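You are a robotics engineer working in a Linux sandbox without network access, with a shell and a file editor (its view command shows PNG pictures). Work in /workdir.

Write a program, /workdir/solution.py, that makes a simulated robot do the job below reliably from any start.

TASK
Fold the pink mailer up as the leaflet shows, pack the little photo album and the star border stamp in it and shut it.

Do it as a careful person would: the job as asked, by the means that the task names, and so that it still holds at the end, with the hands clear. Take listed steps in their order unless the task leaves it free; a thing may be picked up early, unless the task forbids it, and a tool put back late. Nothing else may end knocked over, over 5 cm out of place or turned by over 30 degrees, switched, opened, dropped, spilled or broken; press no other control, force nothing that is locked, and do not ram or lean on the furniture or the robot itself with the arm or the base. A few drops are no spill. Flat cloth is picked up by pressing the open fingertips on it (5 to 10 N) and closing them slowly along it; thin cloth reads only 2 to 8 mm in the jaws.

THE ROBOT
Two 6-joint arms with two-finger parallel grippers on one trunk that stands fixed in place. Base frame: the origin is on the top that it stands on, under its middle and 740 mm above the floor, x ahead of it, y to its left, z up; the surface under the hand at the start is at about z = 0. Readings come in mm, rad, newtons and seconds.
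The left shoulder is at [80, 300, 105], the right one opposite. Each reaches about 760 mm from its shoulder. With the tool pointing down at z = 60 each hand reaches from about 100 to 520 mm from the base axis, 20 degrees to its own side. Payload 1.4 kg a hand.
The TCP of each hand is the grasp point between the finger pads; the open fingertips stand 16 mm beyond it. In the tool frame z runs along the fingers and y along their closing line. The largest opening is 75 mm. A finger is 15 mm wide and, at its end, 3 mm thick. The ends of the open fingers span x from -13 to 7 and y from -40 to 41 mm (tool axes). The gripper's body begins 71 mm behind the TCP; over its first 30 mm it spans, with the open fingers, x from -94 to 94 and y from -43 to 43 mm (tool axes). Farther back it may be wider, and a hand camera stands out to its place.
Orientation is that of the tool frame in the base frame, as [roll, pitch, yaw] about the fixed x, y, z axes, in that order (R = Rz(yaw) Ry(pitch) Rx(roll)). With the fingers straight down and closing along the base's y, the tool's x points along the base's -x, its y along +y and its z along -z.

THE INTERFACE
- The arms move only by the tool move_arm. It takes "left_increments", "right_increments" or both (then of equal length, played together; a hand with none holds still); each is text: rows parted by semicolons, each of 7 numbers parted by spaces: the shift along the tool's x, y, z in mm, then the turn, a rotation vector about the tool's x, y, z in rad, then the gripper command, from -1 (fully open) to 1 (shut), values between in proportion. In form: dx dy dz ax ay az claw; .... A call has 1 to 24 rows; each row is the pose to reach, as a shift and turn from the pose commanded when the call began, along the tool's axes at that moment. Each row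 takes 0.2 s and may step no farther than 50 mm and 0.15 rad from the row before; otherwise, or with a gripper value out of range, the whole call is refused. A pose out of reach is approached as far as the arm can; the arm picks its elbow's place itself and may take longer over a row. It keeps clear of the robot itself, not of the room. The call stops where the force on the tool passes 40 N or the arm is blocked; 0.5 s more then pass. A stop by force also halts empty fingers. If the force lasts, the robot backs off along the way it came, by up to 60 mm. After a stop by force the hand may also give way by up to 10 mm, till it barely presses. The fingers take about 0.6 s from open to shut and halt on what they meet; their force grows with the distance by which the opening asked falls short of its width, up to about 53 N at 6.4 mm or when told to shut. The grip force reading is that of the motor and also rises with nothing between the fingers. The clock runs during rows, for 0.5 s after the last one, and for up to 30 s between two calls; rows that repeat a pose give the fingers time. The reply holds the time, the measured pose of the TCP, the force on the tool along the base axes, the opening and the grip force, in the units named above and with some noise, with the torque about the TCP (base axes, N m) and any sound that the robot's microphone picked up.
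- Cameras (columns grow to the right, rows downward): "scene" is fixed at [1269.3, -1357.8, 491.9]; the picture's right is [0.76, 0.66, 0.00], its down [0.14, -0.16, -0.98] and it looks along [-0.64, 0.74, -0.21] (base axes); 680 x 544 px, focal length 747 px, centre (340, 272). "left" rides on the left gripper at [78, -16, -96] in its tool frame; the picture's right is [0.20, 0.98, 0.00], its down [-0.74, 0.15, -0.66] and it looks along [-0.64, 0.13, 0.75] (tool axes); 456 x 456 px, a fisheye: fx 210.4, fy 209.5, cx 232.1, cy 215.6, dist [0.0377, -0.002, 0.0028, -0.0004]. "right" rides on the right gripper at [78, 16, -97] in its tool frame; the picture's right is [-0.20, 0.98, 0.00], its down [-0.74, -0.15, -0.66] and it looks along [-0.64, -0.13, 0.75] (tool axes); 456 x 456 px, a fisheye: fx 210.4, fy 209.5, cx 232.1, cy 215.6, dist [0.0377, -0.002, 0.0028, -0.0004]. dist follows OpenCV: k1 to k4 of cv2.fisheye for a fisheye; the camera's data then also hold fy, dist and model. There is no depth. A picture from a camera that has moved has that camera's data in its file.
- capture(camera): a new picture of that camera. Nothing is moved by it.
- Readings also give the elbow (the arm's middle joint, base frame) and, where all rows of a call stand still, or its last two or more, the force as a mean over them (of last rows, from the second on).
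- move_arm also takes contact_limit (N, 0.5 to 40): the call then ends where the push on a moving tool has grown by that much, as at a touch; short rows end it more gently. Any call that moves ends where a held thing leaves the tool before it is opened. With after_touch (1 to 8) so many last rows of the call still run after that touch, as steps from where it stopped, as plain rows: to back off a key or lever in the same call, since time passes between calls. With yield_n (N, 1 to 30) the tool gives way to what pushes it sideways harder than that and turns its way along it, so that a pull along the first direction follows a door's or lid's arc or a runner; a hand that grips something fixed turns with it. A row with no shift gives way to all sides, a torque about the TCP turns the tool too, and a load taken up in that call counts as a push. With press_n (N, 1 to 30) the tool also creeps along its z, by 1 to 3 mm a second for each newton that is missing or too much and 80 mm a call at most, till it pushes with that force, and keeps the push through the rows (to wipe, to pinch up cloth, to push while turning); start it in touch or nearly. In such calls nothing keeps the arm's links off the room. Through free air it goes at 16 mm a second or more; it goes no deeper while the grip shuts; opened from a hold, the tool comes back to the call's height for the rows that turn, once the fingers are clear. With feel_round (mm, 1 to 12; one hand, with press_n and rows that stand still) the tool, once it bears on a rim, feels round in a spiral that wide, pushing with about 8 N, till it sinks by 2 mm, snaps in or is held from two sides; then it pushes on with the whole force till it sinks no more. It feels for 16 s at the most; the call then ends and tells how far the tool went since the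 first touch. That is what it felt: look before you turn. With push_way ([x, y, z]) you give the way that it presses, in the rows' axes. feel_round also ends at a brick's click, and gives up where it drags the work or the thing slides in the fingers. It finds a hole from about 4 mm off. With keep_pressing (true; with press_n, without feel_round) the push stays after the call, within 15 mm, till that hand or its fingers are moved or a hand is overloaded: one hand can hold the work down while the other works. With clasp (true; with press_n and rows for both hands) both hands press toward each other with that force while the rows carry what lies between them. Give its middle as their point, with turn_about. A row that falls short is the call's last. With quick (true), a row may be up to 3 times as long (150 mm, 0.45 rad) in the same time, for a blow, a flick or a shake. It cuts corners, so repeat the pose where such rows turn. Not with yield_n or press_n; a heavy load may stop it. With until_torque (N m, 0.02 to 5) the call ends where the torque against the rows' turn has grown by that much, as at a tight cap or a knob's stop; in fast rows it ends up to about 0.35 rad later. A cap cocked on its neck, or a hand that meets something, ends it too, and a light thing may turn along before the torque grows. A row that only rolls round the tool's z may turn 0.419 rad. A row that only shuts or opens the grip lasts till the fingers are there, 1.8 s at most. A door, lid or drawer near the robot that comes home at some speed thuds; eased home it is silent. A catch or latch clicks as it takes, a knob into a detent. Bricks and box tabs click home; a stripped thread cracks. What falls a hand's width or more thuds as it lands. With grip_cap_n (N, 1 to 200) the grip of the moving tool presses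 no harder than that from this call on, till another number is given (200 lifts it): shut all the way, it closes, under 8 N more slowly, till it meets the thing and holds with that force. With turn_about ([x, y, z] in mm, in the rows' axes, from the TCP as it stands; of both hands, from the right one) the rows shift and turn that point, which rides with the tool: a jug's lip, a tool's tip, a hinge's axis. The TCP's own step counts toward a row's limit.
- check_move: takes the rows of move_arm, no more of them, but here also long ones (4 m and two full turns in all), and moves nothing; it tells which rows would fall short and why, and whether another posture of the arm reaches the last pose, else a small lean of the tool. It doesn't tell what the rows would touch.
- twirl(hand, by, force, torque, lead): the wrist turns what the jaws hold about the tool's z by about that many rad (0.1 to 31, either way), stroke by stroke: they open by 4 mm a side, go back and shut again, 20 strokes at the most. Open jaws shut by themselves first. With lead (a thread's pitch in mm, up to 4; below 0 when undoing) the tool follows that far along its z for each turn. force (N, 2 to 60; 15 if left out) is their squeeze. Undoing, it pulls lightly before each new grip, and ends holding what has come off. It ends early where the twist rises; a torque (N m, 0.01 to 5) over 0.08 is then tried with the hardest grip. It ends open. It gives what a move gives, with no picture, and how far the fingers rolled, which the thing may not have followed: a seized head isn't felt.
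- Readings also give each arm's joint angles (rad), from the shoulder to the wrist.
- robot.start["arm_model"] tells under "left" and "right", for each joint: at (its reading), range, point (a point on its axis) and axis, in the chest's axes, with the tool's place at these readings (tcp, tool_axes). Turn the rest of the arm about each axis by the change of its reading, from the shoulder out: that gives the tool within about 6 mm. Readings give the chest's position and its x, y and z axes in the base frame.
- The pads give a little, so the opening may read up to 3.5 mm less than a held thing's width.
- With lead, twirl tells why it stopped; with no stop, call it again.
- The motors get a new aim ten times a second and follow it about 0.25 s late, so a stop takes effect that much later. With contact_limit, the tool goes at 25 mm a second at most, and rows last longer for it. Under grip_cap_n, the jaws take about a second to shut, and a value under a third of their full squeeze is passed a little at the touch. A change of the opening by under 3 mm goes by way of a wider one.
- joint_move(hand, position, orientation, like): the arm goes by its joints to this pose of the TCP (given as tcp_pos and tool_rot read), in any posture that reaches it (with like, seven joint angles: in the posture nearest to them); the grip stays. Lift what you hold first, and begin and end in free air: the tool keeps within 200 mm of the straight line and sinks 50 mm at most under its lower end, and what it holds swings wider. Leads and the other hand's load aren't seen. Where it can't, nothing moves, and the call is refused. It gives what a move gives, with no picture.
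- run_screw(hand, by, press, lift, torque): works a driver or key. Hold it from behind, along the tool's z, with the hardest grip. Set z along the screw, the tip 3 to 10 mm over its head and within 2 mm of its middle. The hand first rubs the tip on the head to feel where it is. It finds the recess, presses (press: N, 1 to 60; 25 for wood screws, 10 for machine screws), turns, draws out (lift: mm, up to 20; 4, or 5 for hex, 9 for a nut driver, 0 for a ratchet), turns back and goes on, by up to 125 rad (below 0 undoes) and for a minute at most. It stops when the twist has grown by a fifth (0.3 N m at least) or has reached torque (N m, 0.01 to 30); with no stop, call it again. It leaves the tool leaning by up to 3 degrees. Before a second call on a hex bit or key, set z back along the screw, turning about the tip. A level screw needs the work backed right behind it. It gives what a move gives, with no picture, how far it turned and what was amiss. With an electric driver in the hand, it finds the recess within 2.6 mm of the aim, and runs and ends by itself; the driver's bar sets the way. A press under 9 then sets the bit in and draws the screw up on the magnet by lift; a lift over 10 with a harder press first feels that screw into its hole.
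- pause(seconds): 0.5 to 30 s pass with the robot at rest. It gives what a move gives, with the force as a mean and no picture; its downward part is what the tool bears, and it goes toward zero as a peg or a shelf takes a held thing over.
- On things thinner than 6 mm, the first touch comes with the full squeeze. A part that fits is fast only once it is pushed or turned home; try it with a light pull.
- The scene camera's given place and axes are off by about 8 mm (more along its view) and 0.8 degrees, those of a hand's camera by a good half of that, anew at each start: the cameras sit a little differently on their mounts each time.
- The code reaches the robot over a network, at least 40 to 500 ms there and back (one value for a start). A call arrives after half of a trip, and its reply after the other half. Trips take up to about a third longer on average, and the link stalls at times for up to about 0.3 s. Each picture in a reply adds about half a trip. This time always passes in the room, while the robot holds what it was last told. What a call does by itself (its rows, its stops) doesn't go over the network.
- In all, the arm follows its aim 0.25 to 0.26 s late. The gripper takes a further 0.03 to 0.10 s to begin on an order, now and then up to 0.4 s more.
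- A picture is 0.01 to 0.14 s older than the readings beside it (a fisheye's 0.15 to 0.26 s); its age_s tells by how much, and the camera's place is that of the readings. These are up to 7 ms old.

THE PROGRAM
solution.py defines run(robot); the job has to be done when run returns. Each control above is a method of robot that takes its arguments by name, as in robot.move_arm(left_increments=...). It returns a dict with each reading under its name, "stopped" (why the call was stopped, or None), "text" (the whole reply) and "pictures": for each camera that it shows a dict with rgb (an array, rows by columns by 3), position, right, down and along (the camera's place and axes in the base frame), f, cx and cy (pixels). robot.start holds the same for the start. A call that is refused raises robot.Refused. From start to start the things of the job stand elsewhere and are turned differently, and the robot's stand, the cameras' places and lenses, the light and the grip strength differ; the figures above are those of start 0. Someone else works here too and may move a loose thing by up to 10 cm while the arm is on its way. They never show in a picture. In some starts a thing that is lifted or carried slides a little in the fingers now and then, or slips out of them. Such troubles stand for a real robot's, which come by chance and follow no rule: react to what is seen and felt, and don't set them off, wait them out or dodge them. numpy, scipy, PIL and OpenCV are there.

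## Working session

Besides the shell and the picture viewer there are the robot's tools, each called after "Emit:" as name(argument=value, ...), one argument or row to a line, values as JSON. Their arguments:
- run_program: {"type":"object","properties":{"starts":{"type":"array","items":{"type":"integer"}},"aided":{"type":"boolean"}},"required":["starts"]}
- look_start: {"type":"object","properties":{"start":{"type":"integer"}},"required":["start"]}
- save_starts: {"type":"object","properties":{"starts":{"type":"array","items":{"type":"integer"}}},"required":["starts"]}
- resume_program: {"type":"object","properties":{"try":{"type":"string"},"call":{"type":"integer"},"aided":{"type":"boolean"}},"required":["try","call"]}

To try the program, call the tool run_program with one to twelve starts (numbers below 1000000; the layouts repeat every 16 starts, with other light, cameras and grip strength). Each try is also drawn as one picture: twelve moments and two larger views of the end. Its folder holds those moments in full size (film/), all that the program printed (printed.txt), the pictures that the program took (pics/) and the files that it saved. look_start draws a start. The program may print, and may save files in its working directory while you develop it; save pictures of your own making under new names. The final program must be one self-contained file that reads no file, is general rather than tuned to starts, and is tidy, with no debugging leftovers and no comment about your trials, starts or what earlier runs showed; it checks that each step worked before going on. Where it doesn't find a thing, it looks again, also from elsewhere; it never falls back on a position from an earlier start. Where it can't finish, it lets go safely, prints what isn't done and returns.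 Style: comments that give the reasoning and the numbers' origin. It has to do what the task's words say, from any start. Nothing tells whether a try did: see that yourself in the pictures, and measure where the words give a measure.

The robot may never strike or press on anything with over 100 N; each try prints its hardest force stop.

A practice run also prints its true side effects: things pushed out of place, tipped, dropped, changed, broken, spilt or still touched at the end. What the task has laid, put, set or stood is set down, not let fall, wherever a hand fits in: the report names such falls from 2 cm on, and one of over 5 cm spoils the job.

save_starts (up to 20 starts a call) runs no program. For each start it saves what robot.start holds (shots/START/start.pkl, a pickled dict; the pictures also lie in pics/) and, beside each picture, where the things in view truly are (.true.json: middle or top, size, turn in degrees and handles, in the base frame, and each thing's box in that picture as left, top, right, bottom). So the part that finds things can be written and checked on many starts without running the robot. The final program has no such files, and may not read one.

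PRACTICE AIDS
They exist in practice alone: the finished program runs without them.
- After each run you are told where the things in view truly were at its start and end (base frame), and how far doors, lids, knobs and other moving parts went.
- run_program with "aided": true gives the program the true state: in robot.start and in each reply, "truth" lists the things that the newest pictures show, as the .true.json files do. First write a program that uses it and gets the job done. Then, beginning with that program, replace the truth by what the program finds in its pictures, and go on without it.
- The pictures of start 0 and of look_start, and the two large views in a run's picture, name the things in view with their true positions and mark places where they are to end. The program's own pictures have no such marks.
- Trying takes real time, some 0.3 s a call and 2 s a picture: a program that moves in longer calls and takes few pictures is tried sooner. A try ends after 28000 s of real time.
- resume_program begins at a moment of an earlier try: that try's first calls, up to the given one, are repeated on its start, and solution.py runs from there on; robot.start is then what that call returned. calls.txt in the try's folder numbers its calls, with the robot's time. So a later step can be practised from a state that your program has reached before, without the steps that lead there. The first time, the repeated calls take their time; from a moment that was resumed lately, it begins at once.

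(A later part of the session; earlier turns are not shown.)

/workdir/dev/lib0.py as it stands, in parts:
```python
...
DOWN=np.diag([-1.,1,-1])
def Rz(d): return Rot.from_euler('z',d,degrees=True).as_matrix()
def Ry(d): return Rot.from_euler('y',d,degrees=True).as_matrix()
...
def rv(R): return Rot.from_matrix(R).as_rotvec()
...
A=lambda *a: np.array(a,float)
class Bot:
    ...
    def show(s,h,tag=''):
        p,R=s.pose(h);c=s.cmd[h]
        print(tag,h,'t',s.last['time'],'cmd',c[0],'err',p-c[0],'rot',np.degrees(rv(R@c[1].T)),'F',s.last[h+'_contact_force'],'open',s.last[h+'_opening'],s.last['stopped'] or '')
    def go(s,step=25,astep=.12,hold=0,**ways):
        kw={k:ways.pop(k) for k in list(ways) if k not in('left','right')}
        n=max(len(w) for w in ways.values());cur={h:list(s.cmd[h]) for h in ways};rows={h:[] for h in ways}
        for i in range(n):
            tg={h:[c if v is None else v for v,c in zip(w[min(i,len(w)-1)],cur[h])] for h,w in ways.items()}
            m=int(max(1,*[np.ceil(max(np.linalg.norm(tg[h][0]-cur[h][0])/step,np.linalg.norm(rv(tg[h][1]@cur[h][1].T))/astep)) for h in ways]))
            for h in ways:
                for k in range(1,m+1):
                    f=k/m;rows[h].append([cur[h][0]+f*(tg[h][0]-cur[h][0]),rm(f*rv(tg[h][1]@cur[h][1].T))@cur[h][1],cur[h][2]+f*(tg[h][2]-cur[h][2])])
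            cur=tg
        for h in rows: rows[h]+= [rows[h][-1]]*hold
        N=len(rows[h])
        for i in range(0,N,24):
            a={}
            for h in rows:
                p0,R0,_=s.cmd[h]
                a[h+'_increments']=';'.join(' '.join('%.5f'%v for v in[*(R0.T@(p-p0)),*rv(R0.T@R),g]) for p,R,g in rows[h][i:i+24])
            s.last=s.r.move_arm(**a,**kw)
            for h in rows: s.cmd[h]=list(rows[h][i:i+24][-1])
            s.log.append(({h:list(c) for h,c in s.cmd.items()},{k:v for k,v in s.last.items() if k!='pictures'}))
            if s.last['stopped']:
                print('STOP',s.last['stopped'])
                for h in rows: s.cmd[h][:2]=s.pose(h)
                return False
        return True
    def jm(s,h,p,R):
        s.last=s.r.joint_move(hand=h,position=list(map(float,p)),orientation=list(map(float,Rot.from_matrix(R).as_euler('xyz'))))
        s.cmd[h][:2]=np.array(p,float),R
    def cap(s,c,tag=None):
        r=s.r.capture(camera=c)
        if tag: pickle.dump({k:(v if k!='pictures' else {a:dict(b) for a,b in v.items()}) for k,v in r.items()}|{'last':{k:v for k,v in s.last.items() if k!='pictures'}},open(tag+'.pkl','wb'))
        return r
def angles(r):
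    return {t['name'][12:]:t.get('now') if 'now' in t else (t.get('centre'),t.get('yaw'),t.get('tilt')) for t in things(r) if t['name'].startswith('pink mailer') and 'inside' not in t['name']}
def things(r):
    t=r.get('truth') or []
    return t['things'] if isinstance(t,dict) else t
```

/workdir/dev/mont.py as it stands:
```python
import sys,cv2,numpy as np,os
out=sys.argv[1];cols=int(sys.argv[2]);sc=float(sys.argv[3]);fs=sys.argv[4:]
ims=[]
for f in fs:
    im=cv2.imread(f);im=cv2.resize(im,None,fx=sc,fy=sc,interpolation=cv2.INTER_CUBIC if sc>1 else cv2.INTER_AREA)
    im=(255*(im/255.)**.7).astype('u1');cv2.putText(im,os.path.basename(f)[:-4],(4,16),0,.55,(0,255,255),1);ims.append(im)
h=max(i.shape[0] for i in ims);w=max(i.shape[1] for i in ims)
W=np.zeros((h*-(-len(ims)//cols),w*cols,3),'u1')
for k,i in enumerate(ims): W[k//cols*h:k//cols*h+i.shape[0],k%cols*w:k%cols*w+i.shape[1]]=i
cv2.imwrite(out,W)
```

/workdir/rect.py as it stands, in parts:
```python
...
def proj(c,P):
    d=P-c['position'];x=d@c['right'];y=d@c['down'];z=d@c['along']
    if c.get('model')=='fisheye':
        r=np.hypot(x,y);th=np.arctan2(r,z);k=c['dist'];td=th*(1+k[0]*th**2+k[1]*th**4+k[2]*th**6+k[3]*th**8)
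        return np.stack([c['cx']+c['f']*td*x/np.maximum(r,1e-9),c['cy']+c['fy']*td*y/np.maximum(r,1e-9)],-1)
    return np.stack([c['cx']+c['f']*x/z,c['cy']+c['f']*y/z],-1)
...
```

View /workdir/m.png

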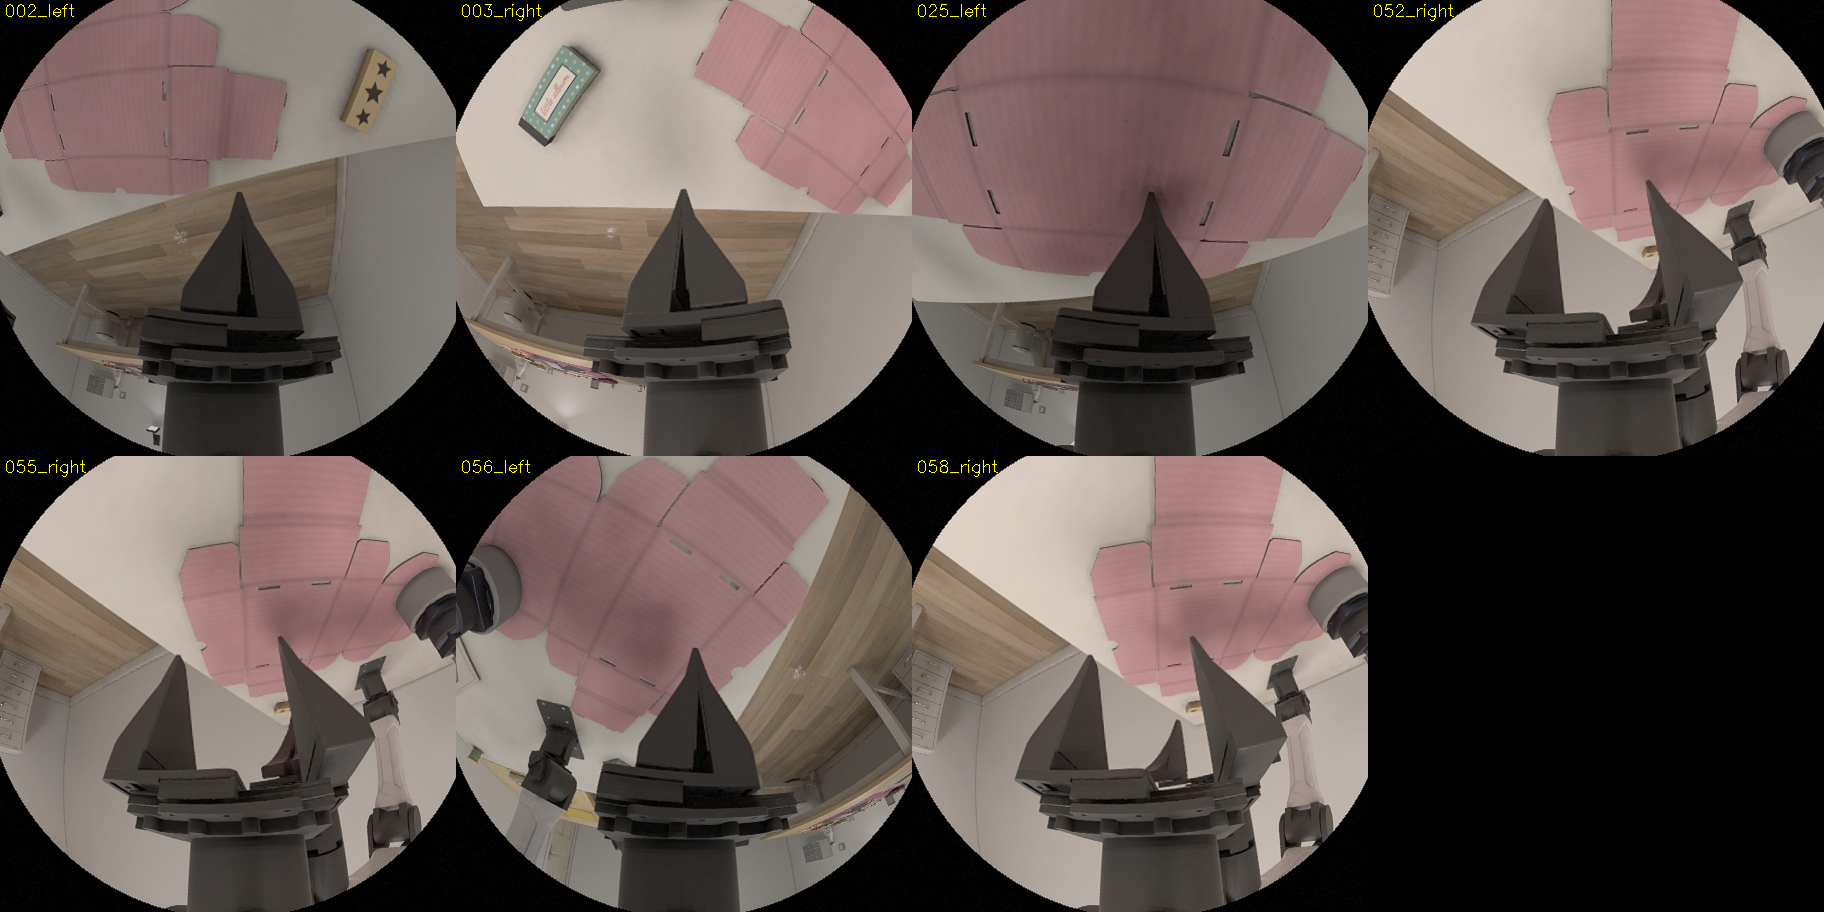

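View /workdir/runs/003_start11/film.png

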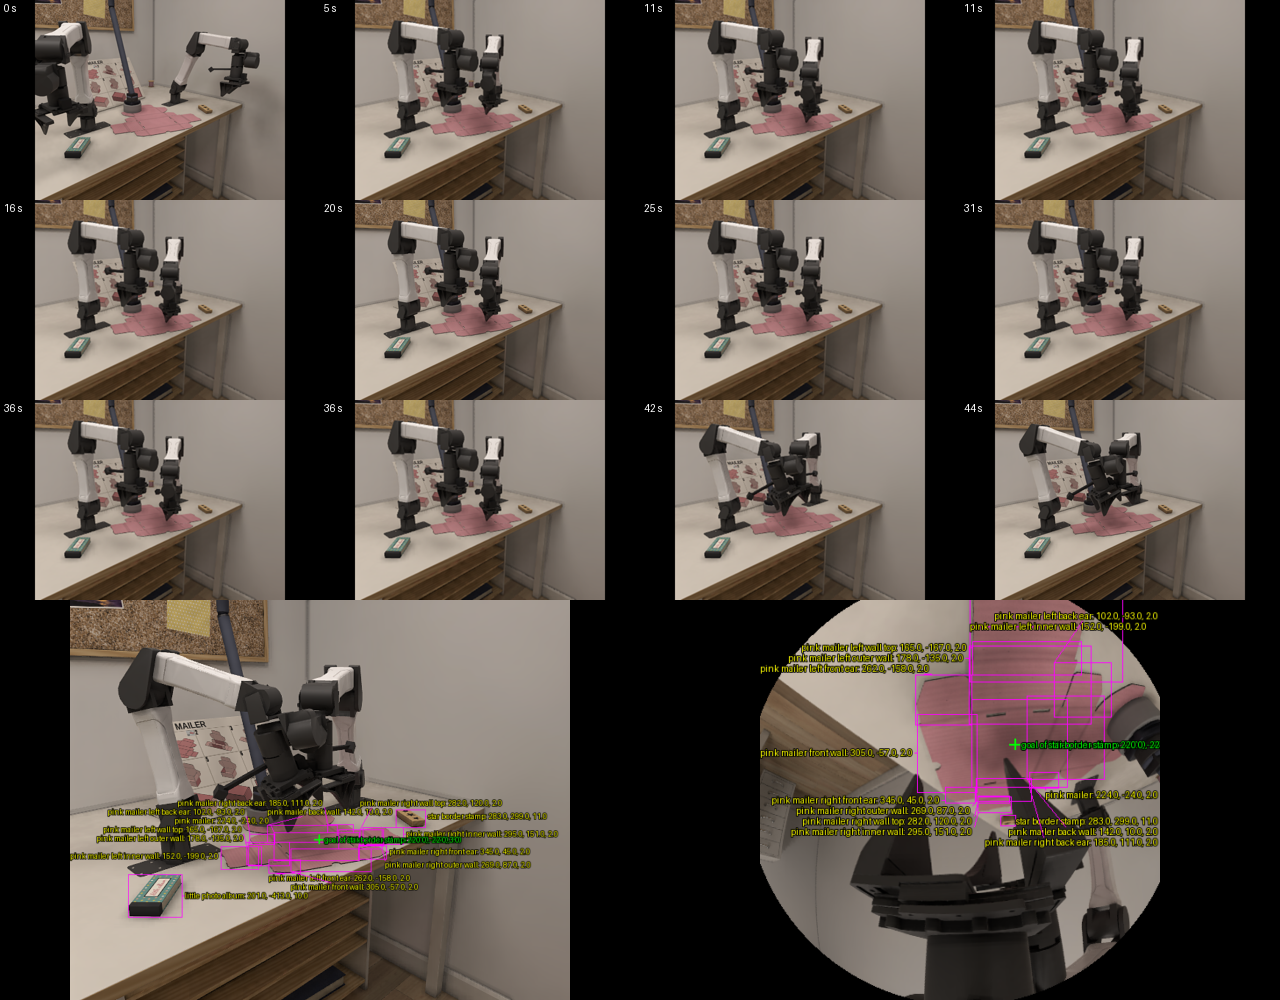

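```bash
cd /workdir; tail -12 runs/003_start11/calls.txt | cut -c1-300; python3 -c "
import pickle
d=pickle.load(open('runs/003_start11/r2.pkl','rb'));print(d['last']['text'])"
cat >> dev/lib0.py <<'E'
_LOG=open('log.txt','w')
def print(*a):
    _LOG.write(' '.join(str(x) for x in a)+'\n');_LOG.flush()
E
cat > dev/e2.py <<'E'
def chk(b,h,poses):
    p0,R0,g=b.cmd[h]
    t=b.r.check_move(**{h+'_increments':';'.join(' '.join('%.5f'%v for v in[*(R0.T@(p-p0)),*rv(R0.T@R),g]) for p,R in poses)})['text']
    return t
import re
def first(t):
    m=re.search(r'short: row (\d+)',t);return int(m.group(1)) if m else None
def run(robot):
    b=Bot(robot)
    b.go(left=[(None,None,1)],right=[(None,None,1)])
    for tl,rl in[(0,0),(0,90),(20,0),(40,0),(40,90),(60,0)]:
        b.jm('right',A(280,-250,90),Rz(60)@DOWN)
        try: b.jm('left',A(280,0,60),Rz(-90)@Ry(-tl)@Rz(rl)@DOWN)
        except robot.Refused as e: print('refused',tl,rl,e);continue
        b.show('left',(tl,rl))
        for tr,rr in[(0,0),(0,-90),(20,0),(40,0),(40,-90),(60,0)]:
            R=Rz(90)@Ry(-tr)@Rz(rr)@DOWN
            ys=np.arange(-240,0,10)
            t=chk(b,'right',[(A(280,y,60),R) for y in ys]);f=first(t)
            print('   ',tr,rr,'first short y',f and ys[f-1],t[t.find('('):][:110])
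        if (tl,rl)==(40,0):
            b.go(right=[(A(280,-240,60),Rz(90)@Ry(-40)@DOWN,None),(A(280,-30,60),None,None)]);b.show('right');print(b.last['text'][-400:]);b.cap('scene');b.cap('right')
            b.go(right=[(A(280,-130,60),None,None)]);b.show('right')
E
cat dev/lib0.py dev/e2.py > solution.py
```

```text
41 35.1 s move_arm
42 36.0 s move_arm
43 36.8 s move_arm
44 38.0 s joint_move
45 40.8 s move_arm
46 40.9 s capture
47 41.8 s move_arm
48 41.9 s capture
49 42.1 s capture
50 43.5 s move_arm
51 43.6 s capture
52 43.8 s check_move
time: 40.8
left_tcp_pos: [248.7, 3.3, 119.7]
left_tool_rot: [-3.133, -0.012, 1.572]
left_contact_force: [-0.2, 0.4, -1.3]
left_moment: [0.1, -0.04, -0.08]
left_opening: 0.0
left_finger_force: 42.8
left_joint angles: [1.065, 0.48, 0.0, 1.253, 1.424, 1.569, -0.504]
left_elbow: [131.0, 174.7, 338.3]
right_tcp_pos: [253.4, -157.9, 113.6]
right_tool_rot: [3.072, 0.412, -1.924]
right_contact_force: [-0.3, 0.4, 2.7]
right_moment: [0.15, 0.06, -0.04]
right_opening: 63.6
right_finger_force: 0.0
right_joint angles: [0.527, -0.257, 0.0, 2.091, 1.026, 1.257, -0.66]
right_elbow: [20.4, -325.5, 359.3]
right hand out of reach, approached as far as the arm can: row 11 (row 11: the arm would meet the other arm; short by 10.0 mm and 0.122 rad)
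right joints allow a turn about the tool's z of: [2.793, 0.0]
chest position: [-0.0, -0.0, 105.0]
chest axes: [[1.0, 0.0, 0.0], [0.0, 1.0, 0.0], [0.0, 0.0, 1.0]]
```

Emit:
run_program(
  starts=[11],
  aided=true,
)

```text
start 11: the program ran to its end; ended at 25 s after 53 calls; force stops 0; side effects: none; picture: runs/004_start11/film.png
truly, at the start (base frame, mm): pink mailer middle [224.0, -24.0, 2.0], turned 68.0 degrees; little photo album middle [201.0, -413.0, 10.0], turned 134.0 degrees; pink mailer inside top [220.0, -22.0, 3.0], turned 68.0 degrees; star border stamp middle [283.0, 299.0, 11.0], turned 151.0 degrees; pink mailer right inner wall middle [295.0, 151.0, 2.0], turned to 0.0 degrees (shut 90.0, open 0.0); pink mailer right wall top middle [282.0, 120.0, 2.0], turned to 0.0 degrees (shut 90.0, open 0.0); pink mailer right outer wall middle [269.0, 87.0, 2.0], turned to -0.0 degrees (shut 90.0, open 0.0); pink mailer right front ear middle [345.0, 45.0, 2.0], turned to -0.0 degrees (shut 90.0, open 0.0); pink mailer right back ear middle [185.0, 111.0, 2.0], turned to 0.0 degrees (shut 90.0, open 0.0); pink mailer left inner wall middle [152.0, -199.0, 2.0], turned to 0.0 degrees (shut 90.0, open 0.0); pink mailer left wall top middle [165.0, -167.0, 2.0], turned to 0.0 degrees (shut 90.0, open 0.0); pink mailer left front ear middle [262.0, -158.0, 2.0], turned to -0.0 degrees (shut 90.0, open 0.0); pink mailer right lid wing middle [100.0, 135.0, 2.0], turned to 0.0 degrees (shut 90.0, open 0.0); pink mailer left outer wall middle [178.0, -135.0, 2.0], turned to -0.0 degrees (shut 90.0, open 0.0); pink mailer front wall middle [305.0, -57.0, 2.0], turned to 0.0 degrees (shut 90.0, open 0.0); pink mailer back wall middle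 [142.0, 10.0, 2.0], turned to -0.0 degrees (shut 90.0, open 0.0)
truly, at the end (base frame, mm): pink mailer middle [224.0, -24.0, 2.0], turned 68.0 degrees; little photo album middle [201.0, -413.0, 10.0], turned 134.0 degrees; pink mailer inside top [220.0, -22.0, 3.0], turned 68.0 degrees; star border stamp middle [283.0, 299.0, 11.0], turned 151.0 degrees; pink mailer front wall middle [305.0, -57.0, 2.0], turned to 0.0 degrees (shut 90.0, open 0.0); pink mailer right front ear middle [345.0, 45.0, 2.0], turned to -0.0 degrees (shut 90.0, open 0.0); pink mailer right outer wall middle [269.0, 87.0, 2.0], turned to -0.0 degrees (shut 90.0, open 0.0); pink mailer right wall top middle [282.0, 120.0, 2.0], turned to 0.0 degrees (shut 90.0, open 0.0); pink mailer left front ear middle [262.0, -158.0, 2.0], turned to -0.0 degrees (shut 90.0, open 0.0); pink mailer back wall middle [142.0, 10.0, 2.0], turned to -0.0 degrees (shut 90.0, open 0.0); pink mailer right back ear middle [185.0, 111.0, 2.0], turned to 0.0 degrees (shut 90.0, open 0.0); pink mailer right inner wall middle [295.0, 151.0, 2.0], turned to 0.0 degrees (shut 90.0, open 0.0); pink mailer left inner wall middle [152.0, -199.0, 2.0], turned to 0.0 degrees (shut 90.0, open 0.0); pink mailer left wall top middle [165.0, -167.0, 2.0], turned to 0.0 degrees (shut 90.0, open 0.0); pink mailer left outer wall middle [178.0, -135.0, 2.0], turned to -0.0 degrees (shut 90.0, open 0.0); pink mailer left back ear middle [102.0, -93.0, 2.0], turned to 0.0 degrees (shut 90.0, open 0.0)
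truly, parts that move: pink mailer right inner wall turns from 90 (shut) to 0 (open) degrees: 0 at the start, 0 to 0 on the way, 0 at the end; pink mailer right wall top turns from 90 (shut) to 0 (open) degrees: 0 at the start, 0 to 0 on the way, 0 at the end; pink mailer right outer wall turns from 90 (shut) to 0 (open) degrees: -0 at the start, -0 to -0 on the way, -0 at the end; pink mailer right front ear turns from 90 (shut) to 0 (open) degrees: -0 at the start, -0 to -0 on the way, -0 at the end; pink mailer right back ear turns from 90 (shut) to 0 (open) degrees: 0 at the start, 0 to 0 on the way, 0 at the end; pink mailer left inner wall turns from 90 (shut) to 0 (open) degrees: 0 at the start, 0 to 0 on the way, 0 at the end; pink mailer left wall top turns from 90 (shut) to 0 (open) degrees: 0 at the start, 0 to 0 on the way, 0 at the end; pink mailer left front ear turns from 90 (shut) to 0 (open) degrees: -0 at the start, -0 to -0 on the way, -0 at the end
```

```bash
cd /workdir; cat $(ls -d runs/* | tail -1)/log.txt
```

```text
(0, 0) left t 4.2 cmd [280.   0.  60.] err [-0.6 -0.7  0.9] rot [-0.4  0.3  0.4] F [0.0, -0.6, 1.1] open 0.1 
    0 0 first short y -220 (row 3: the arm would meet the other arm; short by 11.0 mm and 0.0 rad; no clear posture reaches the last pose
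    0 -90 first short y -170 (row 8: the arm would meet the other arm; short by 4.0 mm and 0.0 rad; no clear posture reaches the last pose 
    20 0 first short y -160 (row 9: the arm would meet the other arm; short by 11.0 mm and 0.0 rad; no clear posture reaches the last pose
    40 0 first short y -110 (row 14: the arm would meet the other arm; short by 4.0 mm and 0.0 rad; no clear posture reaches the last pose
    40 -90 first short y -60 (row 19: the arm would meet the other arm; short by 11.0 mm and 0.0 rad; no clear posture reaches the last pos
    60 0 first short y -60 (row 19: the arm would meet the other arm; short by 5.0 mm and 0.0 rad; no clear posture reaches the last pose
(0, 90) left t 7.1 cmd [280.   0.  60.] err [-0.1  0.7 -0.9] rot [ 0.2  0.1 -0.1] F [-1.4, 2.0, -1.3] open 0.1 
    0 0 first short y -180 (row 7: the arm would meet the other arm; short by 5.0 mm and 0.0 rad; no clear posture reaches the last pose 
    0 -90 first short y -140 (row 11: the arm would meet the other arm; short by 7.0 mm and 0.0 rad; no clear posture reaches the last pose
    20 0 first short y -120 (row 13: the arm would meet the other arm; short by 9.0 mm and 0.0 rad; no clear posture reaches the last pose
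    40 0 first short y -60 (row 19: the arm would meet the other arm; short by 11.0 mm and 0.0 rad; no clear posture reaches the last pos
    40 -90 first short y -30 (row 22: the arm would meet the other arm; short by 10.0 mm and 0.0 rad; no clear posture reaches the last pos
    60 0 first short y None h
(20, 0) left t 10.1 cmd [280.   0.  60.] err [ 0.3  0.5 -0.7] rot [ 0.4 -0.   0.4] F [1.4, -0.9, 0.6] open 0.1 
    0 0 first short y -180 (row 7: the arm would meet the other arm; short by 6.0 mm and 0.0 rad; no clear posture reaches the last pose 
    0 -90 first short y -110 (row 14: the arm would meet the other arm; short by 5.0 mm and 0.0 rad; no clear posture reaches the last pose
    20 0 first short y -110 (row 14: the arm would meet the other arm; short by 13.0 mm and 0.0 rad; no clear posture reaches the last pos
    40 0 first short y -60 (row 19: the arm would meet the other arm; short by 7.0 mm and 0.0 rad; no clear posture reaches the last pose
    40 -90 first short y None h
    60 0 first short y -10 (row 24: the arm would meet the other arm; short by 6.0 mm and 0.0 rad; no clear posture reaches the last pose
(40, 0) left t 12.7 cmd [280.   0.  60.] err [ 0.4  0.9 -0.9] rot [0.3 0.1 0.4] F [1.2, -1.7, -0.1] open 0.1 
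    0 0 first short y -120 (row 13: the arm would meet the other arm; short by 13.0 mm and 0.0 rad; no clear posture reaches the last pos
    0 -90 first short y -50 (row 20: the arm would meet the other arm; short by 7.0 mm and 0.0 rad; no clear posture reaches the last pose
    20 0 first short y -70 (row 18: the arm would meet the other arm; short by 6.0 mm and 0.0 rad; no clear posture reaches the last pose
    40 0 first short y -10 (row 24: the arm would meet the other arm; short by 5.0 mm and 0.0 rad; no clear posture reaches the last pose
    40 -90 first short y None h
    60 0 first short y None h
 right t 17.5 cmd [280. -30.  60.] err [-10.6 -27.6 -13.3] rot [-7.1  1.9 -0.3] F [-2.5, -21.8, -1.6] open 0.2 
.573, -1.599]
right_contact_force: [-2.5, -21.8, -1.6]
right_moment: [1.91, -0.11, 0.39]
right_opening: 0.2
right_finger_force: 42.7
right_joint angles: [0.721, 0.01, 0.0, 2.166, 0.581, 1.133, -0.747]
right_elbow: [79.4, -285.0, 370.3]
right joints allow a turn about the tool's z of: [2.967, -1.396]
chest position: [-0.0, -0.0, 105.0]
chest axes: [[1.0, 0.0, 0.0], [0.0, 1.0, 0.0], [0.0, 0.0, 1.0]]
 right t 19.4 cmd [ 280. -130.   60.] err [0.4 0.2 1.9] rot [-0.4 -0.1 -0.2] F [0.7, -0.2, 0.8] open 0.2 
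(40, 90) left t 21.8 cmd [280.   0.  60.] err [-0.2  0.4 -0.1] rot [ 0.3 -0.1 -0.2] F [-2.3, 0.7, 0.1] open 0.1 
    0 0 first short y -50 (row 20: the arm would meet the other arm; short by 9.0 mm and 0.0 rad; no clear posture reaches the last pose
    0 -90 first short y -40 (row 21: the arm would meet the other arm; short by 11.0 mm and 0.0 rad; no clear posture reaches the last pos
    20 0 first short y None h
    40 0 first short y None h
    40 -90 first short y None h
    60 0 first short y None h
(60, 0) left t 24.7 cmd [280.   0.  60.] err [ 0.4  0.6 -1.6] rot [0.5 0.5 0.3] F [1.6, 0.1, 1.1] open 0.1 
    0 0 first short y -70 (row 18: the arm would meet the other arm; short by 8.0 mm and 0.0 rad; no clear posture reaches the last pose
    0 -90 first short y None h
    20 0 first short y -10 (row 24: the arm would meet the other arm; short by 8.0 mm and 0.0 rad; no clear posture reaches the last pose
    40 0 first short y None h
    40 -90 first short y None h
    60 0 first short y None h
```

```bash
cd /workdir; cat > dev/e3.py <<'E'
def run(robot):
    b=Bot(robot)
    b.go(left=[(None,None,1)],right=[(None,None,-1)])
    # right hand looks along +y from the side
    b.jm('right',A(300,-130,230),Rz(90)@Ry(-50)@DOWN)
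    for i,(yaw,g) in enumerate([(0,1),(0,-1),(-90,-1),(-90,1),(-45,1),(45,1),(-170,1)]):
        p=A(280,60,130) if yaw!=-90 else A(280,100,130)
        try: b.jm('left',p,Rz(yaw)@DOWN)
        except robot.Refused as e: print(e);continue
        b.go(left=[(None,None,g)]);b.show('left');b.cap('right','g%d'%i)
    b.jm('left',A(300,300,130),DOWN)
    for i,(yaw,g) in enumerate([(60,1),(60,-1),(-30,-1),(-30,1),(-120,1)]):
        try: b.jm('right',A(470,-480,200),Rz(yaw)@DOWN)
        except robot.Refused as e: print(e);continue
        b.go(right=[(None,None,g)]);b.show('right');b.cap('scene','s%d'%i)
E
cat dev/lib0.py dev/e3.py > solution.py
```

```text
(no output)
```

Emit:
run_program(
  starts=[11],
  aided=true,
)

```text
start 11: the program ran to its end; ended at 22 s after 29 calls; force stops 0; side effects: none; picture: runs/005_start11/film.png
truly, at the start (base frame, mm): pink mailer middle [224.0, -24.0, 2.0], turned 68.0 degrees; little photo album middle [201.0, -413.0, 10.0], turned 134.0 degrees; pink mailer inside top [220.0, -22.0, 3.0], turned 68.0 degrees; star border stamp middle [283.0, 299.0, 11.0], turned 151.0 degrees; pink mailer right inner wall middle [295.0, 151.0, 2.0], turned to 0.0 degrees (shut 90.0, open 0.0); pink mailer right wall top middle [282.0, 120.0, 2.0], turned to 0.0 degrees (shut 90.0, open 0.0); pink mailer right outer wall middle [269.0, 87.0, 2.0], turned to -0.0 degrees (shut 90.0, open 0.0); pink mailer right front ear middle [345.0, 45.0, 2.0], turned to -0.0 degrees (shut 90.0, open 0.0); pink mailer right back ear middle [185.0, 111.0, 2.0], turned to 0.0 degrees (shut 90.0, open 0.0); pink mailer left inner wall middle [152.0, -199.0, 2.0], turned to 0.0 degrees (shut 90.0, open 0.0); pink mailer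 left wall top middle [165.0, -167.0, 2.0], turned to 0.0 degrees (shut 90.0, open 0.0); pink mailer left front ear middle [262.0, -158.0, 2.0], turned to -0.0 degrees (shut 90.0, open 0.0); pink mailer right lid wing middle [100.0, 135.0, 2.0], turned to 0.0 degrees (shut 90.0, open 0.0); pink mailer left outer wall middle [178.0, -135.0, 2.0], turned to -0.0 degrees (shut 90.0, open 0.0); pink mailer front wall middle [305.0, -57.0, 2.0], turned to 0.0 degrees (shut 90.0, open 0.0); pink mailer back wall middle [142.0, 10.0, 2.0], turned to -0.0 degrees (shut 90.0, open 0.0)
truly, at the end (base frame, mm): pink mailer middle [224.0, -24.0, 2.0], turned 68.0 degrees; little photo album middle [201.0, -413.0, 10.0], turned 134.0 degrees; pink mailer inside top [220.0, -22.0, 3.0], turned 68.0 degrees; star border stamp middle [283.0, 299.0, 11.0], turned 151.0 degrees; pink mailer right inner wall middle [295.0, 151.0, 2.0], turned to 0.0 degrees (shut 90.0, open 0.0); pink mailer right wall top middle [282.0, 120.0, 2.0], turned to 0.0 degrees (shut 90.0, open 0.0); pink mailer left front ear middle [262.0, -158.0, 2.0], turned to -0.0 degrees (shut 90.0, open 0.0); pink mailer front wall middle [305.0, -57.0, 2.0], turned to 0.0 degrees (shut 90.0, open 0.0); pink mailer right outer wall middle [269.0, 87.0, 2.0], turned to -0.0 degrees (shut 90.0, open 0.0); pink mailer left outer wall middle [178.0, -135.0, 2.0], turned to -0.0 degrees (shut 90.0, open 0.0); pink mailer right back ear middle [185.0, 111.0, 2.0], turned to 0.0 degrees (shut 90.0, open 0.0); pink mailer left wall top middle [165.0, -167.0, 2.0], turned to 0.0 degrees (shut 90.0, open 0.0); pink mailer left inner wall middle [152.0, -199.0, 2.0], turned to 0.0 degrees (shut 90.0, open 0.0); pink mailer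 right front ear middle [345.0, 45.0, 2.0], turned to -0.0 degrees (shut 90.0, open 0.0); pink mailer right lid wing middle [100.0, 135.0, 2.0], turned to 0.0 degrees (shut 90.0, open 0.0); pink mailer left back ear middle [102.0, -93.0, 2.0], turned to 0.0 degrees (shut 90.0, open 0.0)
truly, parts that move: pink mailer right inner wall turns from 90 (shut) to 0 (open) degrees: 0 at the start, 0 to 0 on the way, 0 at the end; pink mailer right wall top turns from 90 (shut) to 0 (open) degrees: 0 at the start, 0 to 0 on the way, 0 at the end; pink mailer right outer wall turns from 90 (shut) to 0 (open) degrees: -0 at the start, -0 to -0 on the way, -0 at the end; pink mailer right front ear turns from 90 (shut) to 0 (open) degrees: -0 at the start, -0 to -0 on the way, -0 at the end; pink mailer right back ear turns from 90 (shut) to 0 (open) degrees: 0 at the start, 0 to 0 on the way, 0 at the end; pink mailer left inner wall turns from 90 (shut) to 0 (open) degrees: 0 at the start, 0 to 0 on the way, 0 at the end; pink mailer left wall top turns from 90 (shut) to 0 (open) degrees: 0 at the start, 0 to 0 on the way, 0 at the end; pink mailer left front ear turns from 90 (shut) to 0 (open) degrees: -0 at the start, -0 to -0 on the way, -0 at the end
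```

```bash
cd /workdir; R=$(ls -d runs/* | tail -1); grep -v cmd $R/log.txt; cat > dev/shape.py <<'E'
import sys,pickle,glob,cv2,numpy as np
sys.path.insert(0,'.');from rect import proj
from scipy.spatial.transform import Rotation as Rot
R0=sys.argv[1];ims=[]
for f,pl in[('g0','x'),('g2','y'),('g3','y'),('s0','x'),('s2','y'),('s3','y')]:
    try:d=pickle.load(open(f'{R0}/{f}.pkl','rb'))
    except: continue
    h='left' if f[0]=='g' else 'right';c=list(d['pictures'].values())[0]
    p=np.array(d['last'][h+'_tcp_pos']);R=Rot.from_euler('xyz',d['last'][h+'_tool_rot']).as_matrix()
    U,Z=np.meshgrid(np.arange(-130,110,.4),np.arange(-160,40,.4))
    P=np.stack([U,0*U,Z],-1) if pl=='x' else np.stack([0*U,U,Z],-1)
    uv=proj(c,P@R.T+p).astype('f4');im=cv2.remap(c['rgb'],uv[...,0],uv[...,1],cv2.INTER_CUBIC)[...,::-1];im=(255*(im/255)**.55).astype('u1').copy()
    for u in range(-120,110,20):
        for z in range(-160,40,20): cv2.circle(im,(int((u+130)/.4),int((z+160)/.4)),3 if u==z==0 else 1,(0,255,255),-1)
    ims.append(im)
while len(ims)<6: ims.append(0*ims[0])
cv2.imwrite('m.png',np.vstack([np.hstack(ims[:3]),np.hstack(ims[3:])]))
E
python3 dev/shape.py $R
```

```text
it found no way there; nothing moved
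it found no way there; nothing moved
it found no way there; nothing moved
it found no way there; nothing moved
it found no way there; nothing moved
```

View /workdir/m.png

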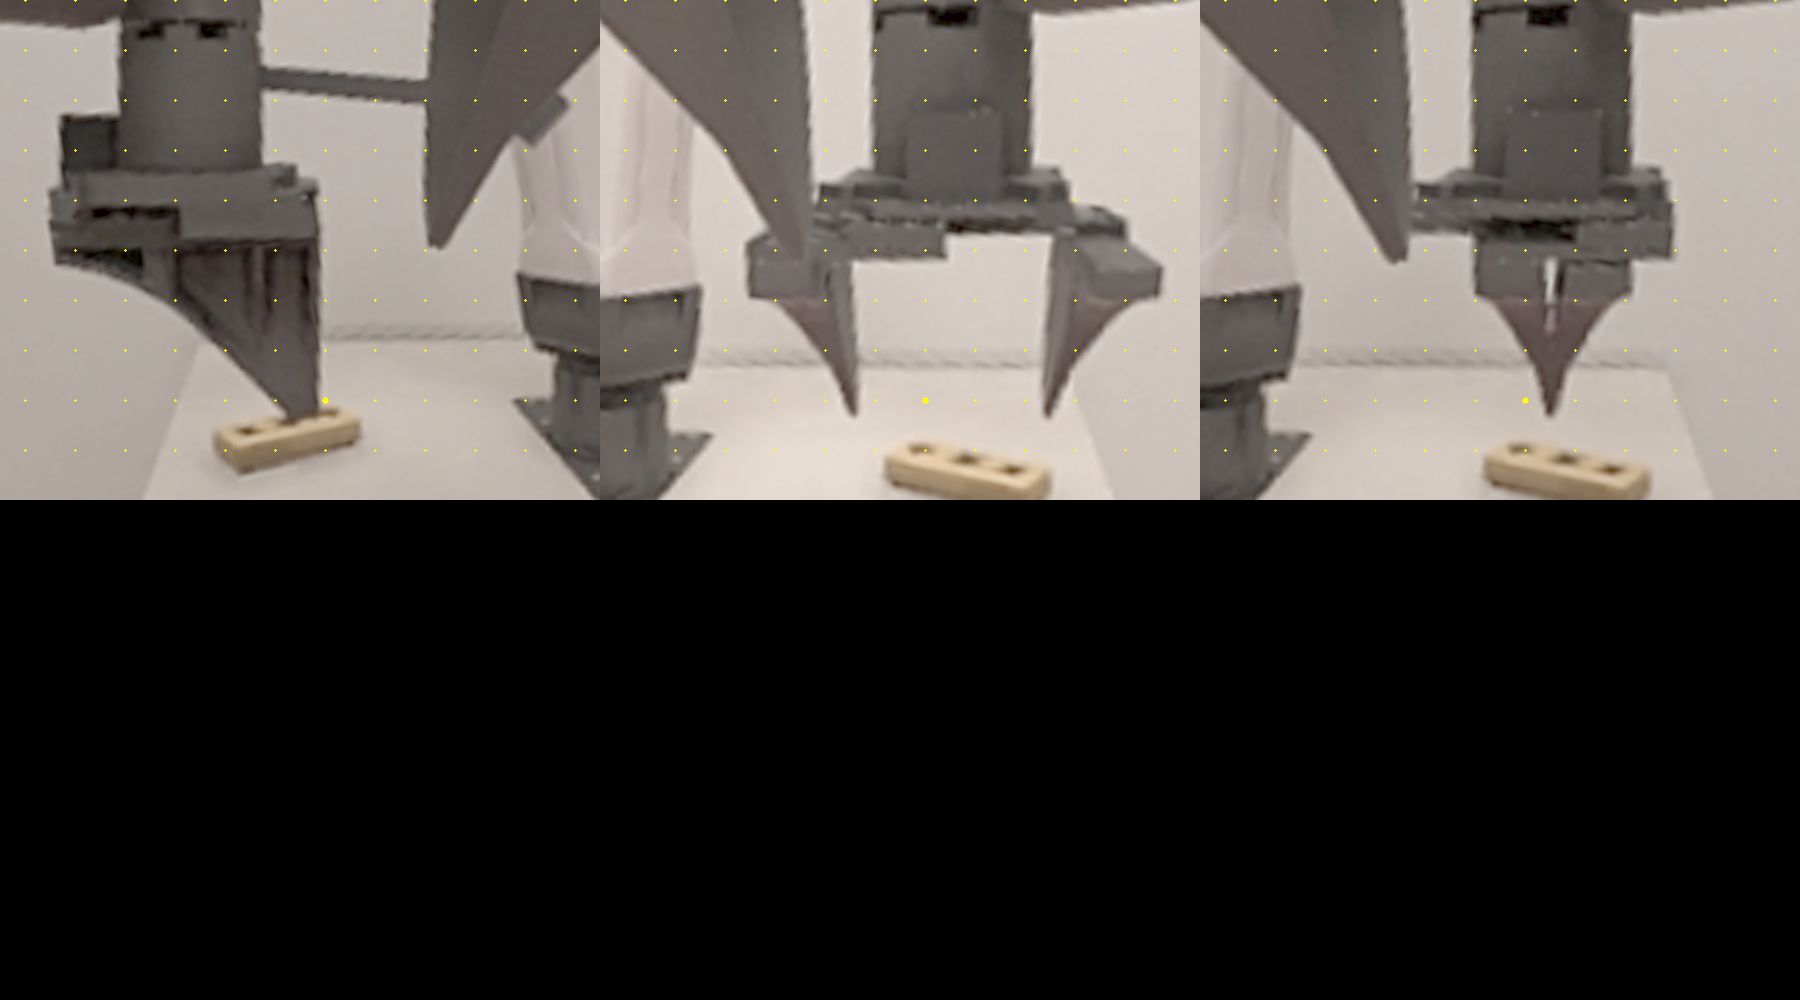

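```bash
cd /workdir; cat > dev/e4.py <<'E'
def run(robot):
    b=Bot(robot)
    m=[t for t in things(robot.start) if t['name']=='pink mailer'][0]
    c=A(*m['centre'][:2],0);M=Rz(m['yaw']-90)
    TIP=A(4,0,16)
    def W(p,R,g=None): return (c+M@A(*p)-M@R@TIP,M@R,g)
    RL=Rz(-80)@Ry(-35)@DOWN
    b.go(left=[W((-10,55,90),RL,1),W((-10,55,20),RL)],right=[W((135,-50,90),DOWN,1),W((135,-50,20),DOWN)])
    b.go(left=[W((-10,55,-3),RL)],right=[W((135,-50,-1),DOWN)],step=8);b.show('left');b.show('right')
    b.cap('right')
    b.go(right=[W((114,-50,-1),DOWN)],step=5);b.show('right');b.cap('right')
    def arc(a,r=56): return W((56.5+r*np.cos(np.radians(a)),-50,-1+r*np.sin(np.radians(a))),DOWN)
    def rep(tag,cam='scene'):
        a=angles(b.cap(cam));print('  ',tag,{k:v for k,v in a.items() if k=='' or abs(v)>.4})
    b.go(right=[arc(10),arc(20,54)],step=4);b.show('right');rep('20','right')
    for a in (35,55,75,90,110,130,150,165):
        b.go(right=[arc(x,48) for x in np.linspace(20,a,2+a//20)],step=12);b.show('right');rep('held %d'%a)
        b.go(right=[arc(x,48) for x in np.linspace(a,15,2+a//20)]+[arc(15,60)],step=15);rep('free')
        if a in(90,150): robot.pause(seconds=10);rep('free 10 s')
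E
cat dev/lib0.py dev/e4.py > solution.py
```

```text
(no output)
```

Emit:
run_program(
  starts=[11],
  aided=true,
)

```text
start 11: the program ran to its end; ended at 75 s after 43 calls; force stops 0; side effects: swap box is still touched; picture: runs/006_start11/film.png
truly, at the start (base frame, mm): pink mailer middle [224.0, -24.0, 2.0], turned 68.0 degrees; little photo album middle [201.0, -413.0, 10.0], turned 134.0 degrees; pink mailer inside top [220.0, -22.0, 3.0], turned 68.0 degrees; star border stamp middle [283.0, 299.0, 11.0], turned 151.0 degrees; pink mailer right inner wall middle [295.0, 151.0, 2.0], turned to 0.0 degrees (shut 90.0, open 0.0); pink mailer right wall top middle [282.0, 120.0, 2.0], turned to 0.0 degrees (shut 90.0, open 0.0); pink mailer right outer wall middle [269.0, 87.0, 2.0], turned to -0.0 degrees (shut 90.0, open 0.0); pink mailer right front ear middle [345.0, 45.0, 2.0], turned to -0.0 degrees (shut 90.0, open 0.0); pink mailer right back ear middle [185.0, 111.0, 2.0], turned to 0.0 degrees (shut 90.0, open 0.0); pink mailer left inner wall middle [152.0, -199.0, 2.0], turned to 0.0 degrees (shut 90.0, open 0.0); pink mailer left wall top middle [165.0, -167.0, 2.0], turned to 0.0 degrees (shut 90.0, open 0.0); pink mailer left front ear middle [262.0, -158.0, 2.0], turned to -0.0 degrees (shut 90.0, open 0.0); pink mailer right lid wing middle [100.0, 135.0, 2.0], turned to 0.0 degrees (shut 90.0, open 0.0); pink mailer left outer wall middle [178.0, -135.0, 2.0], turned to -0.0 degrees (shut 90.0, open 0.0); pink mailer front wall middle [305.0, -57.0, 2.0], turned to 0.0 degrees (shut 90.0, open 0.0); pink mailer back wall middle [142.0, 10.0, 2.0], turned to -0.0 degrees (shut 90.0, open 0.0)
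truly, at the end (base frame, mm): pink mailer middle [224.0, -27.0, 2.0], turned 68.0 degrees; little photo album middle [201.0, -413.0, 10.0], turned 134.0 degrees; pink mailer inside top [220.0, -26.0, 3.0], turned 68.0 degrees; star border stamp middle [283.0, 299.0, 11.0], turned 151.0 degrees; pink mailer right outer wall middle [269.0, 84.0, 2.0], turned to 0.1 degrees (shut 90.0, open 0.0); pink mailer front wall middle [305.0, -60.0, 2.0], turned to 0.1 degrees (shut 90.0, open 0.0); pink mailer left front ear middle [262.0, -162.0, 2.0], turned to -0.0 degrees (shut 90.0, open 0.0); pink mailer right wall top middle [283.0, 116.0, 2.0], turned to -0.0 degrees (shut 90.0, open 0.0); pink mailer back wall middle [142.0, 6.0, 2.0], turned to 0.0 degrees (shut 90.0, open 0.0); pink mailer right front ear middle [346.0, 42.0, 2.0], turned to 0.0 degrees (shut 90.0, open 0.0); pink mailer right inner wall middle [296.0, 148.0, 2.0], turned to -0.0 degrees (shut 90.0, open 0.0); pink mailer left outer wall middle [178.0, -138.0, 2.0], turned to -0.0 degrees (shut 90.0, open 0.0); pink mailer left wall top middle [165.0, -170.0, 2.0], turned to -0.0 degrees (shut 90.0, open 0.0); pink mailer lid middle [62.0, 39.0, 2.0], turned to -0.0 degrees (shut 90.0, open 0.0); pink mailer left inner wall middle [152.0, -202.0, 2.0], turned to -0.0 degrees (shut 90.0, open 0.0); pink mailer left back ear middle [102.0, -96.0, 2.0], turned to -0.0 degrees (shut 90.0, open 0.0)
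truly, parts that move: pink mailer right inner wall turns from 90 (shut) to 0 (open) degrees: 0 at the start, 0 to 0 on the way, -0 at the end; pink mailer right wall top turns from 90 (shut) to 0 (open) degrees: 0 at the start, 0 to 0 on the way, -0 at the end; pink mailer right outer wall turns from 90 (shut) to 0 (open) degrees: -0 at the start, -0 to 0.1 on the way, 0.1 at the end; pink mailer right front ear turns from 90 (shut) to 0 (open) degrees: -0 at the start, -0 to -0 on the way, 0 at the end; pink mailer right back ear turns from 90 (shut) to 0 (open) degrees: 0 at the start, 0 to 0 on the way, 0 at the end; pink mailer left inner wall turns from 90 (shut) to 0 (open) degrees: 0 at the start, 0 to 0 on the way, -0 at the end; pink mailer left wall top turns from 90 (shut) to 0 (open) degrees: 0 at the start, 0 to 0 on the way, -0 at the end; pink mailer left front ear turns from 90 (shut) to 0 (open) degrees: -0 at the start, -0 to -0 on the way, -0 at the end
```

```bash
cd /workdir; R=$(ls -d runs/* | tail -1); cat $R/log.txt; python3 dev/mont.py m.png 4 .7 $(ls $R/pics/*right.png | tail -3) $(ls $R/pics/*scene.png | tail -10 | awk 'NR%2==1')
```

```text
 left t 5.6 cmd [236.6  36.5  12.4] err [-1.2  1.8  6.4] rot [0.  0.6 0.2] F [-0.8, 8.8, 24.2] open 0.0 
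 right t 5.6 cmd [ 334.1 -122.4   15. ] err [-0.   0.6  1.8] rot [ 0.1 -0.2  0.1] F [0.3, -0.6, 1.0] open 0.0 
 right t 7.5 cmd [ 314.7 -114.6   15. ] err [15.2 -5.   1.6] rot [-1.5 -3.9  0.3] F [7.0, -3.6, 12.2] open 0.0 
 right t 9.5 cmd [ 308.4 -112.    33.5] err [ 1.5 -1.9 -3. ] rot [-0.6 -0.4  0.2] F [0.4, 0.1, -0.9] open 0.0 
   20 {'': ([224.0, -24.0, 2.0], 68.0, 0)}
 right t 11.0 cmd [ 297.8 -107.8   42.5] err [ 1.2 -1.8 -2.3] rot [-0.6 -0.4  0.2] F [0.1, 0.7, -0.7] open 0.0 
   held 35 {'': ([224.0, -24.0, 2.0], 68.0, 0)}
   free {'': ([224.0, -24.0, 2.0], 68.0, 0)}
 right t 14.4 cmd [ 286.9 -103.3   54.3] err [ 1.6 -0.1 -1.5] rot [-0.4 -0.5  0.2] F [1.4, 0.8, -0.3] open 0.0 
   held 55 {'': ([224.0, -24.0, 2.0], 68.0, 0)}
   free {'': ([224.0, -24.0, 2.0], 68.0, 0)}
 right t 18.3 cmd [272.9 -97.7  61.4] err [ 0.8 -1.7 -1.1] rot [-0.4 -0.5  0.2] F [1.8, 1.1, 0.1] open 0.0 
   held 75 {'': ([224.0, -24.0, 2.0], 68.0, 0)}
   free {'': ([224.0, -24.0, 2.0], 68.0, 0)}
 right t 22.6 cmd [261.4 -93.   63. ] err [ 0.  -0.9 -1.6] rot [-0.3 -0.6  0.2] F [2.3, 0.7, -0.5] open 0.0 
   held 90 {'': ([224.0, -25.0, 2.0], 68.0, 0)}
   free {'': ([224.0, -25.0, 2.0], 68.0, 0)}
   free 10 s {'': ([224.0, -25.0, 2.0], 68.0, 0)}
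 right t 39.3 cmd [246.1 -86.9  60.1] err [ 0.5 -2.3 -1.5] rot [-0.5 -0.2  0.2] F [0.8, 0.9, 1.1] open 0.0 
   held 110 {'': ([224.0, -25.0, 2.0], 68.0, 0)}
   free {'': ([224.0, -26.0, 2.0], 68.0, 0)}
 right t 45.8 cmd [232.8 -81.5  51.8] err [ 0.1 -1.  -0.3] rot [-0.5 -0.2  0.2] F [1.7, 0.2, -0.3] open 0.0 
   held 130 {'': ([224.0, -26.0, 2.0], 68.0, 0)}
   free {'': ([224.0, -26.0, 2.0], 68.0, 0)}
 right t 52.9 cmd [222.8 -77.5  39. ] err [ 1.1 -1.1  0.2] rot [-0.3  0.   0.1] F [0.6, 1.3, 0.4] open 0.0 
   held 150 {'': ([224.0, -26.0, 2.0], 68.0, 0)}
   free {'': ([224.0, -26.0, 2.0], 68.0, 0)}
   free 10 s {'': ([224.0, -27.0, 2.0], 68.0, 0)}
 right t 71.4 cmd [218.4 -75.7  27.4] err [ 0.4 -0.6  1.1] rot [-0.1 -0.1  0.2] F [0.4, -0.5, 0.6] open 0.0 
   held 165 {'': ([224.0, -27.0, 2.0], 68.0, 0)}
   free {'': ([224.0, -27.0, 2.0], 68.0, 0)}
```

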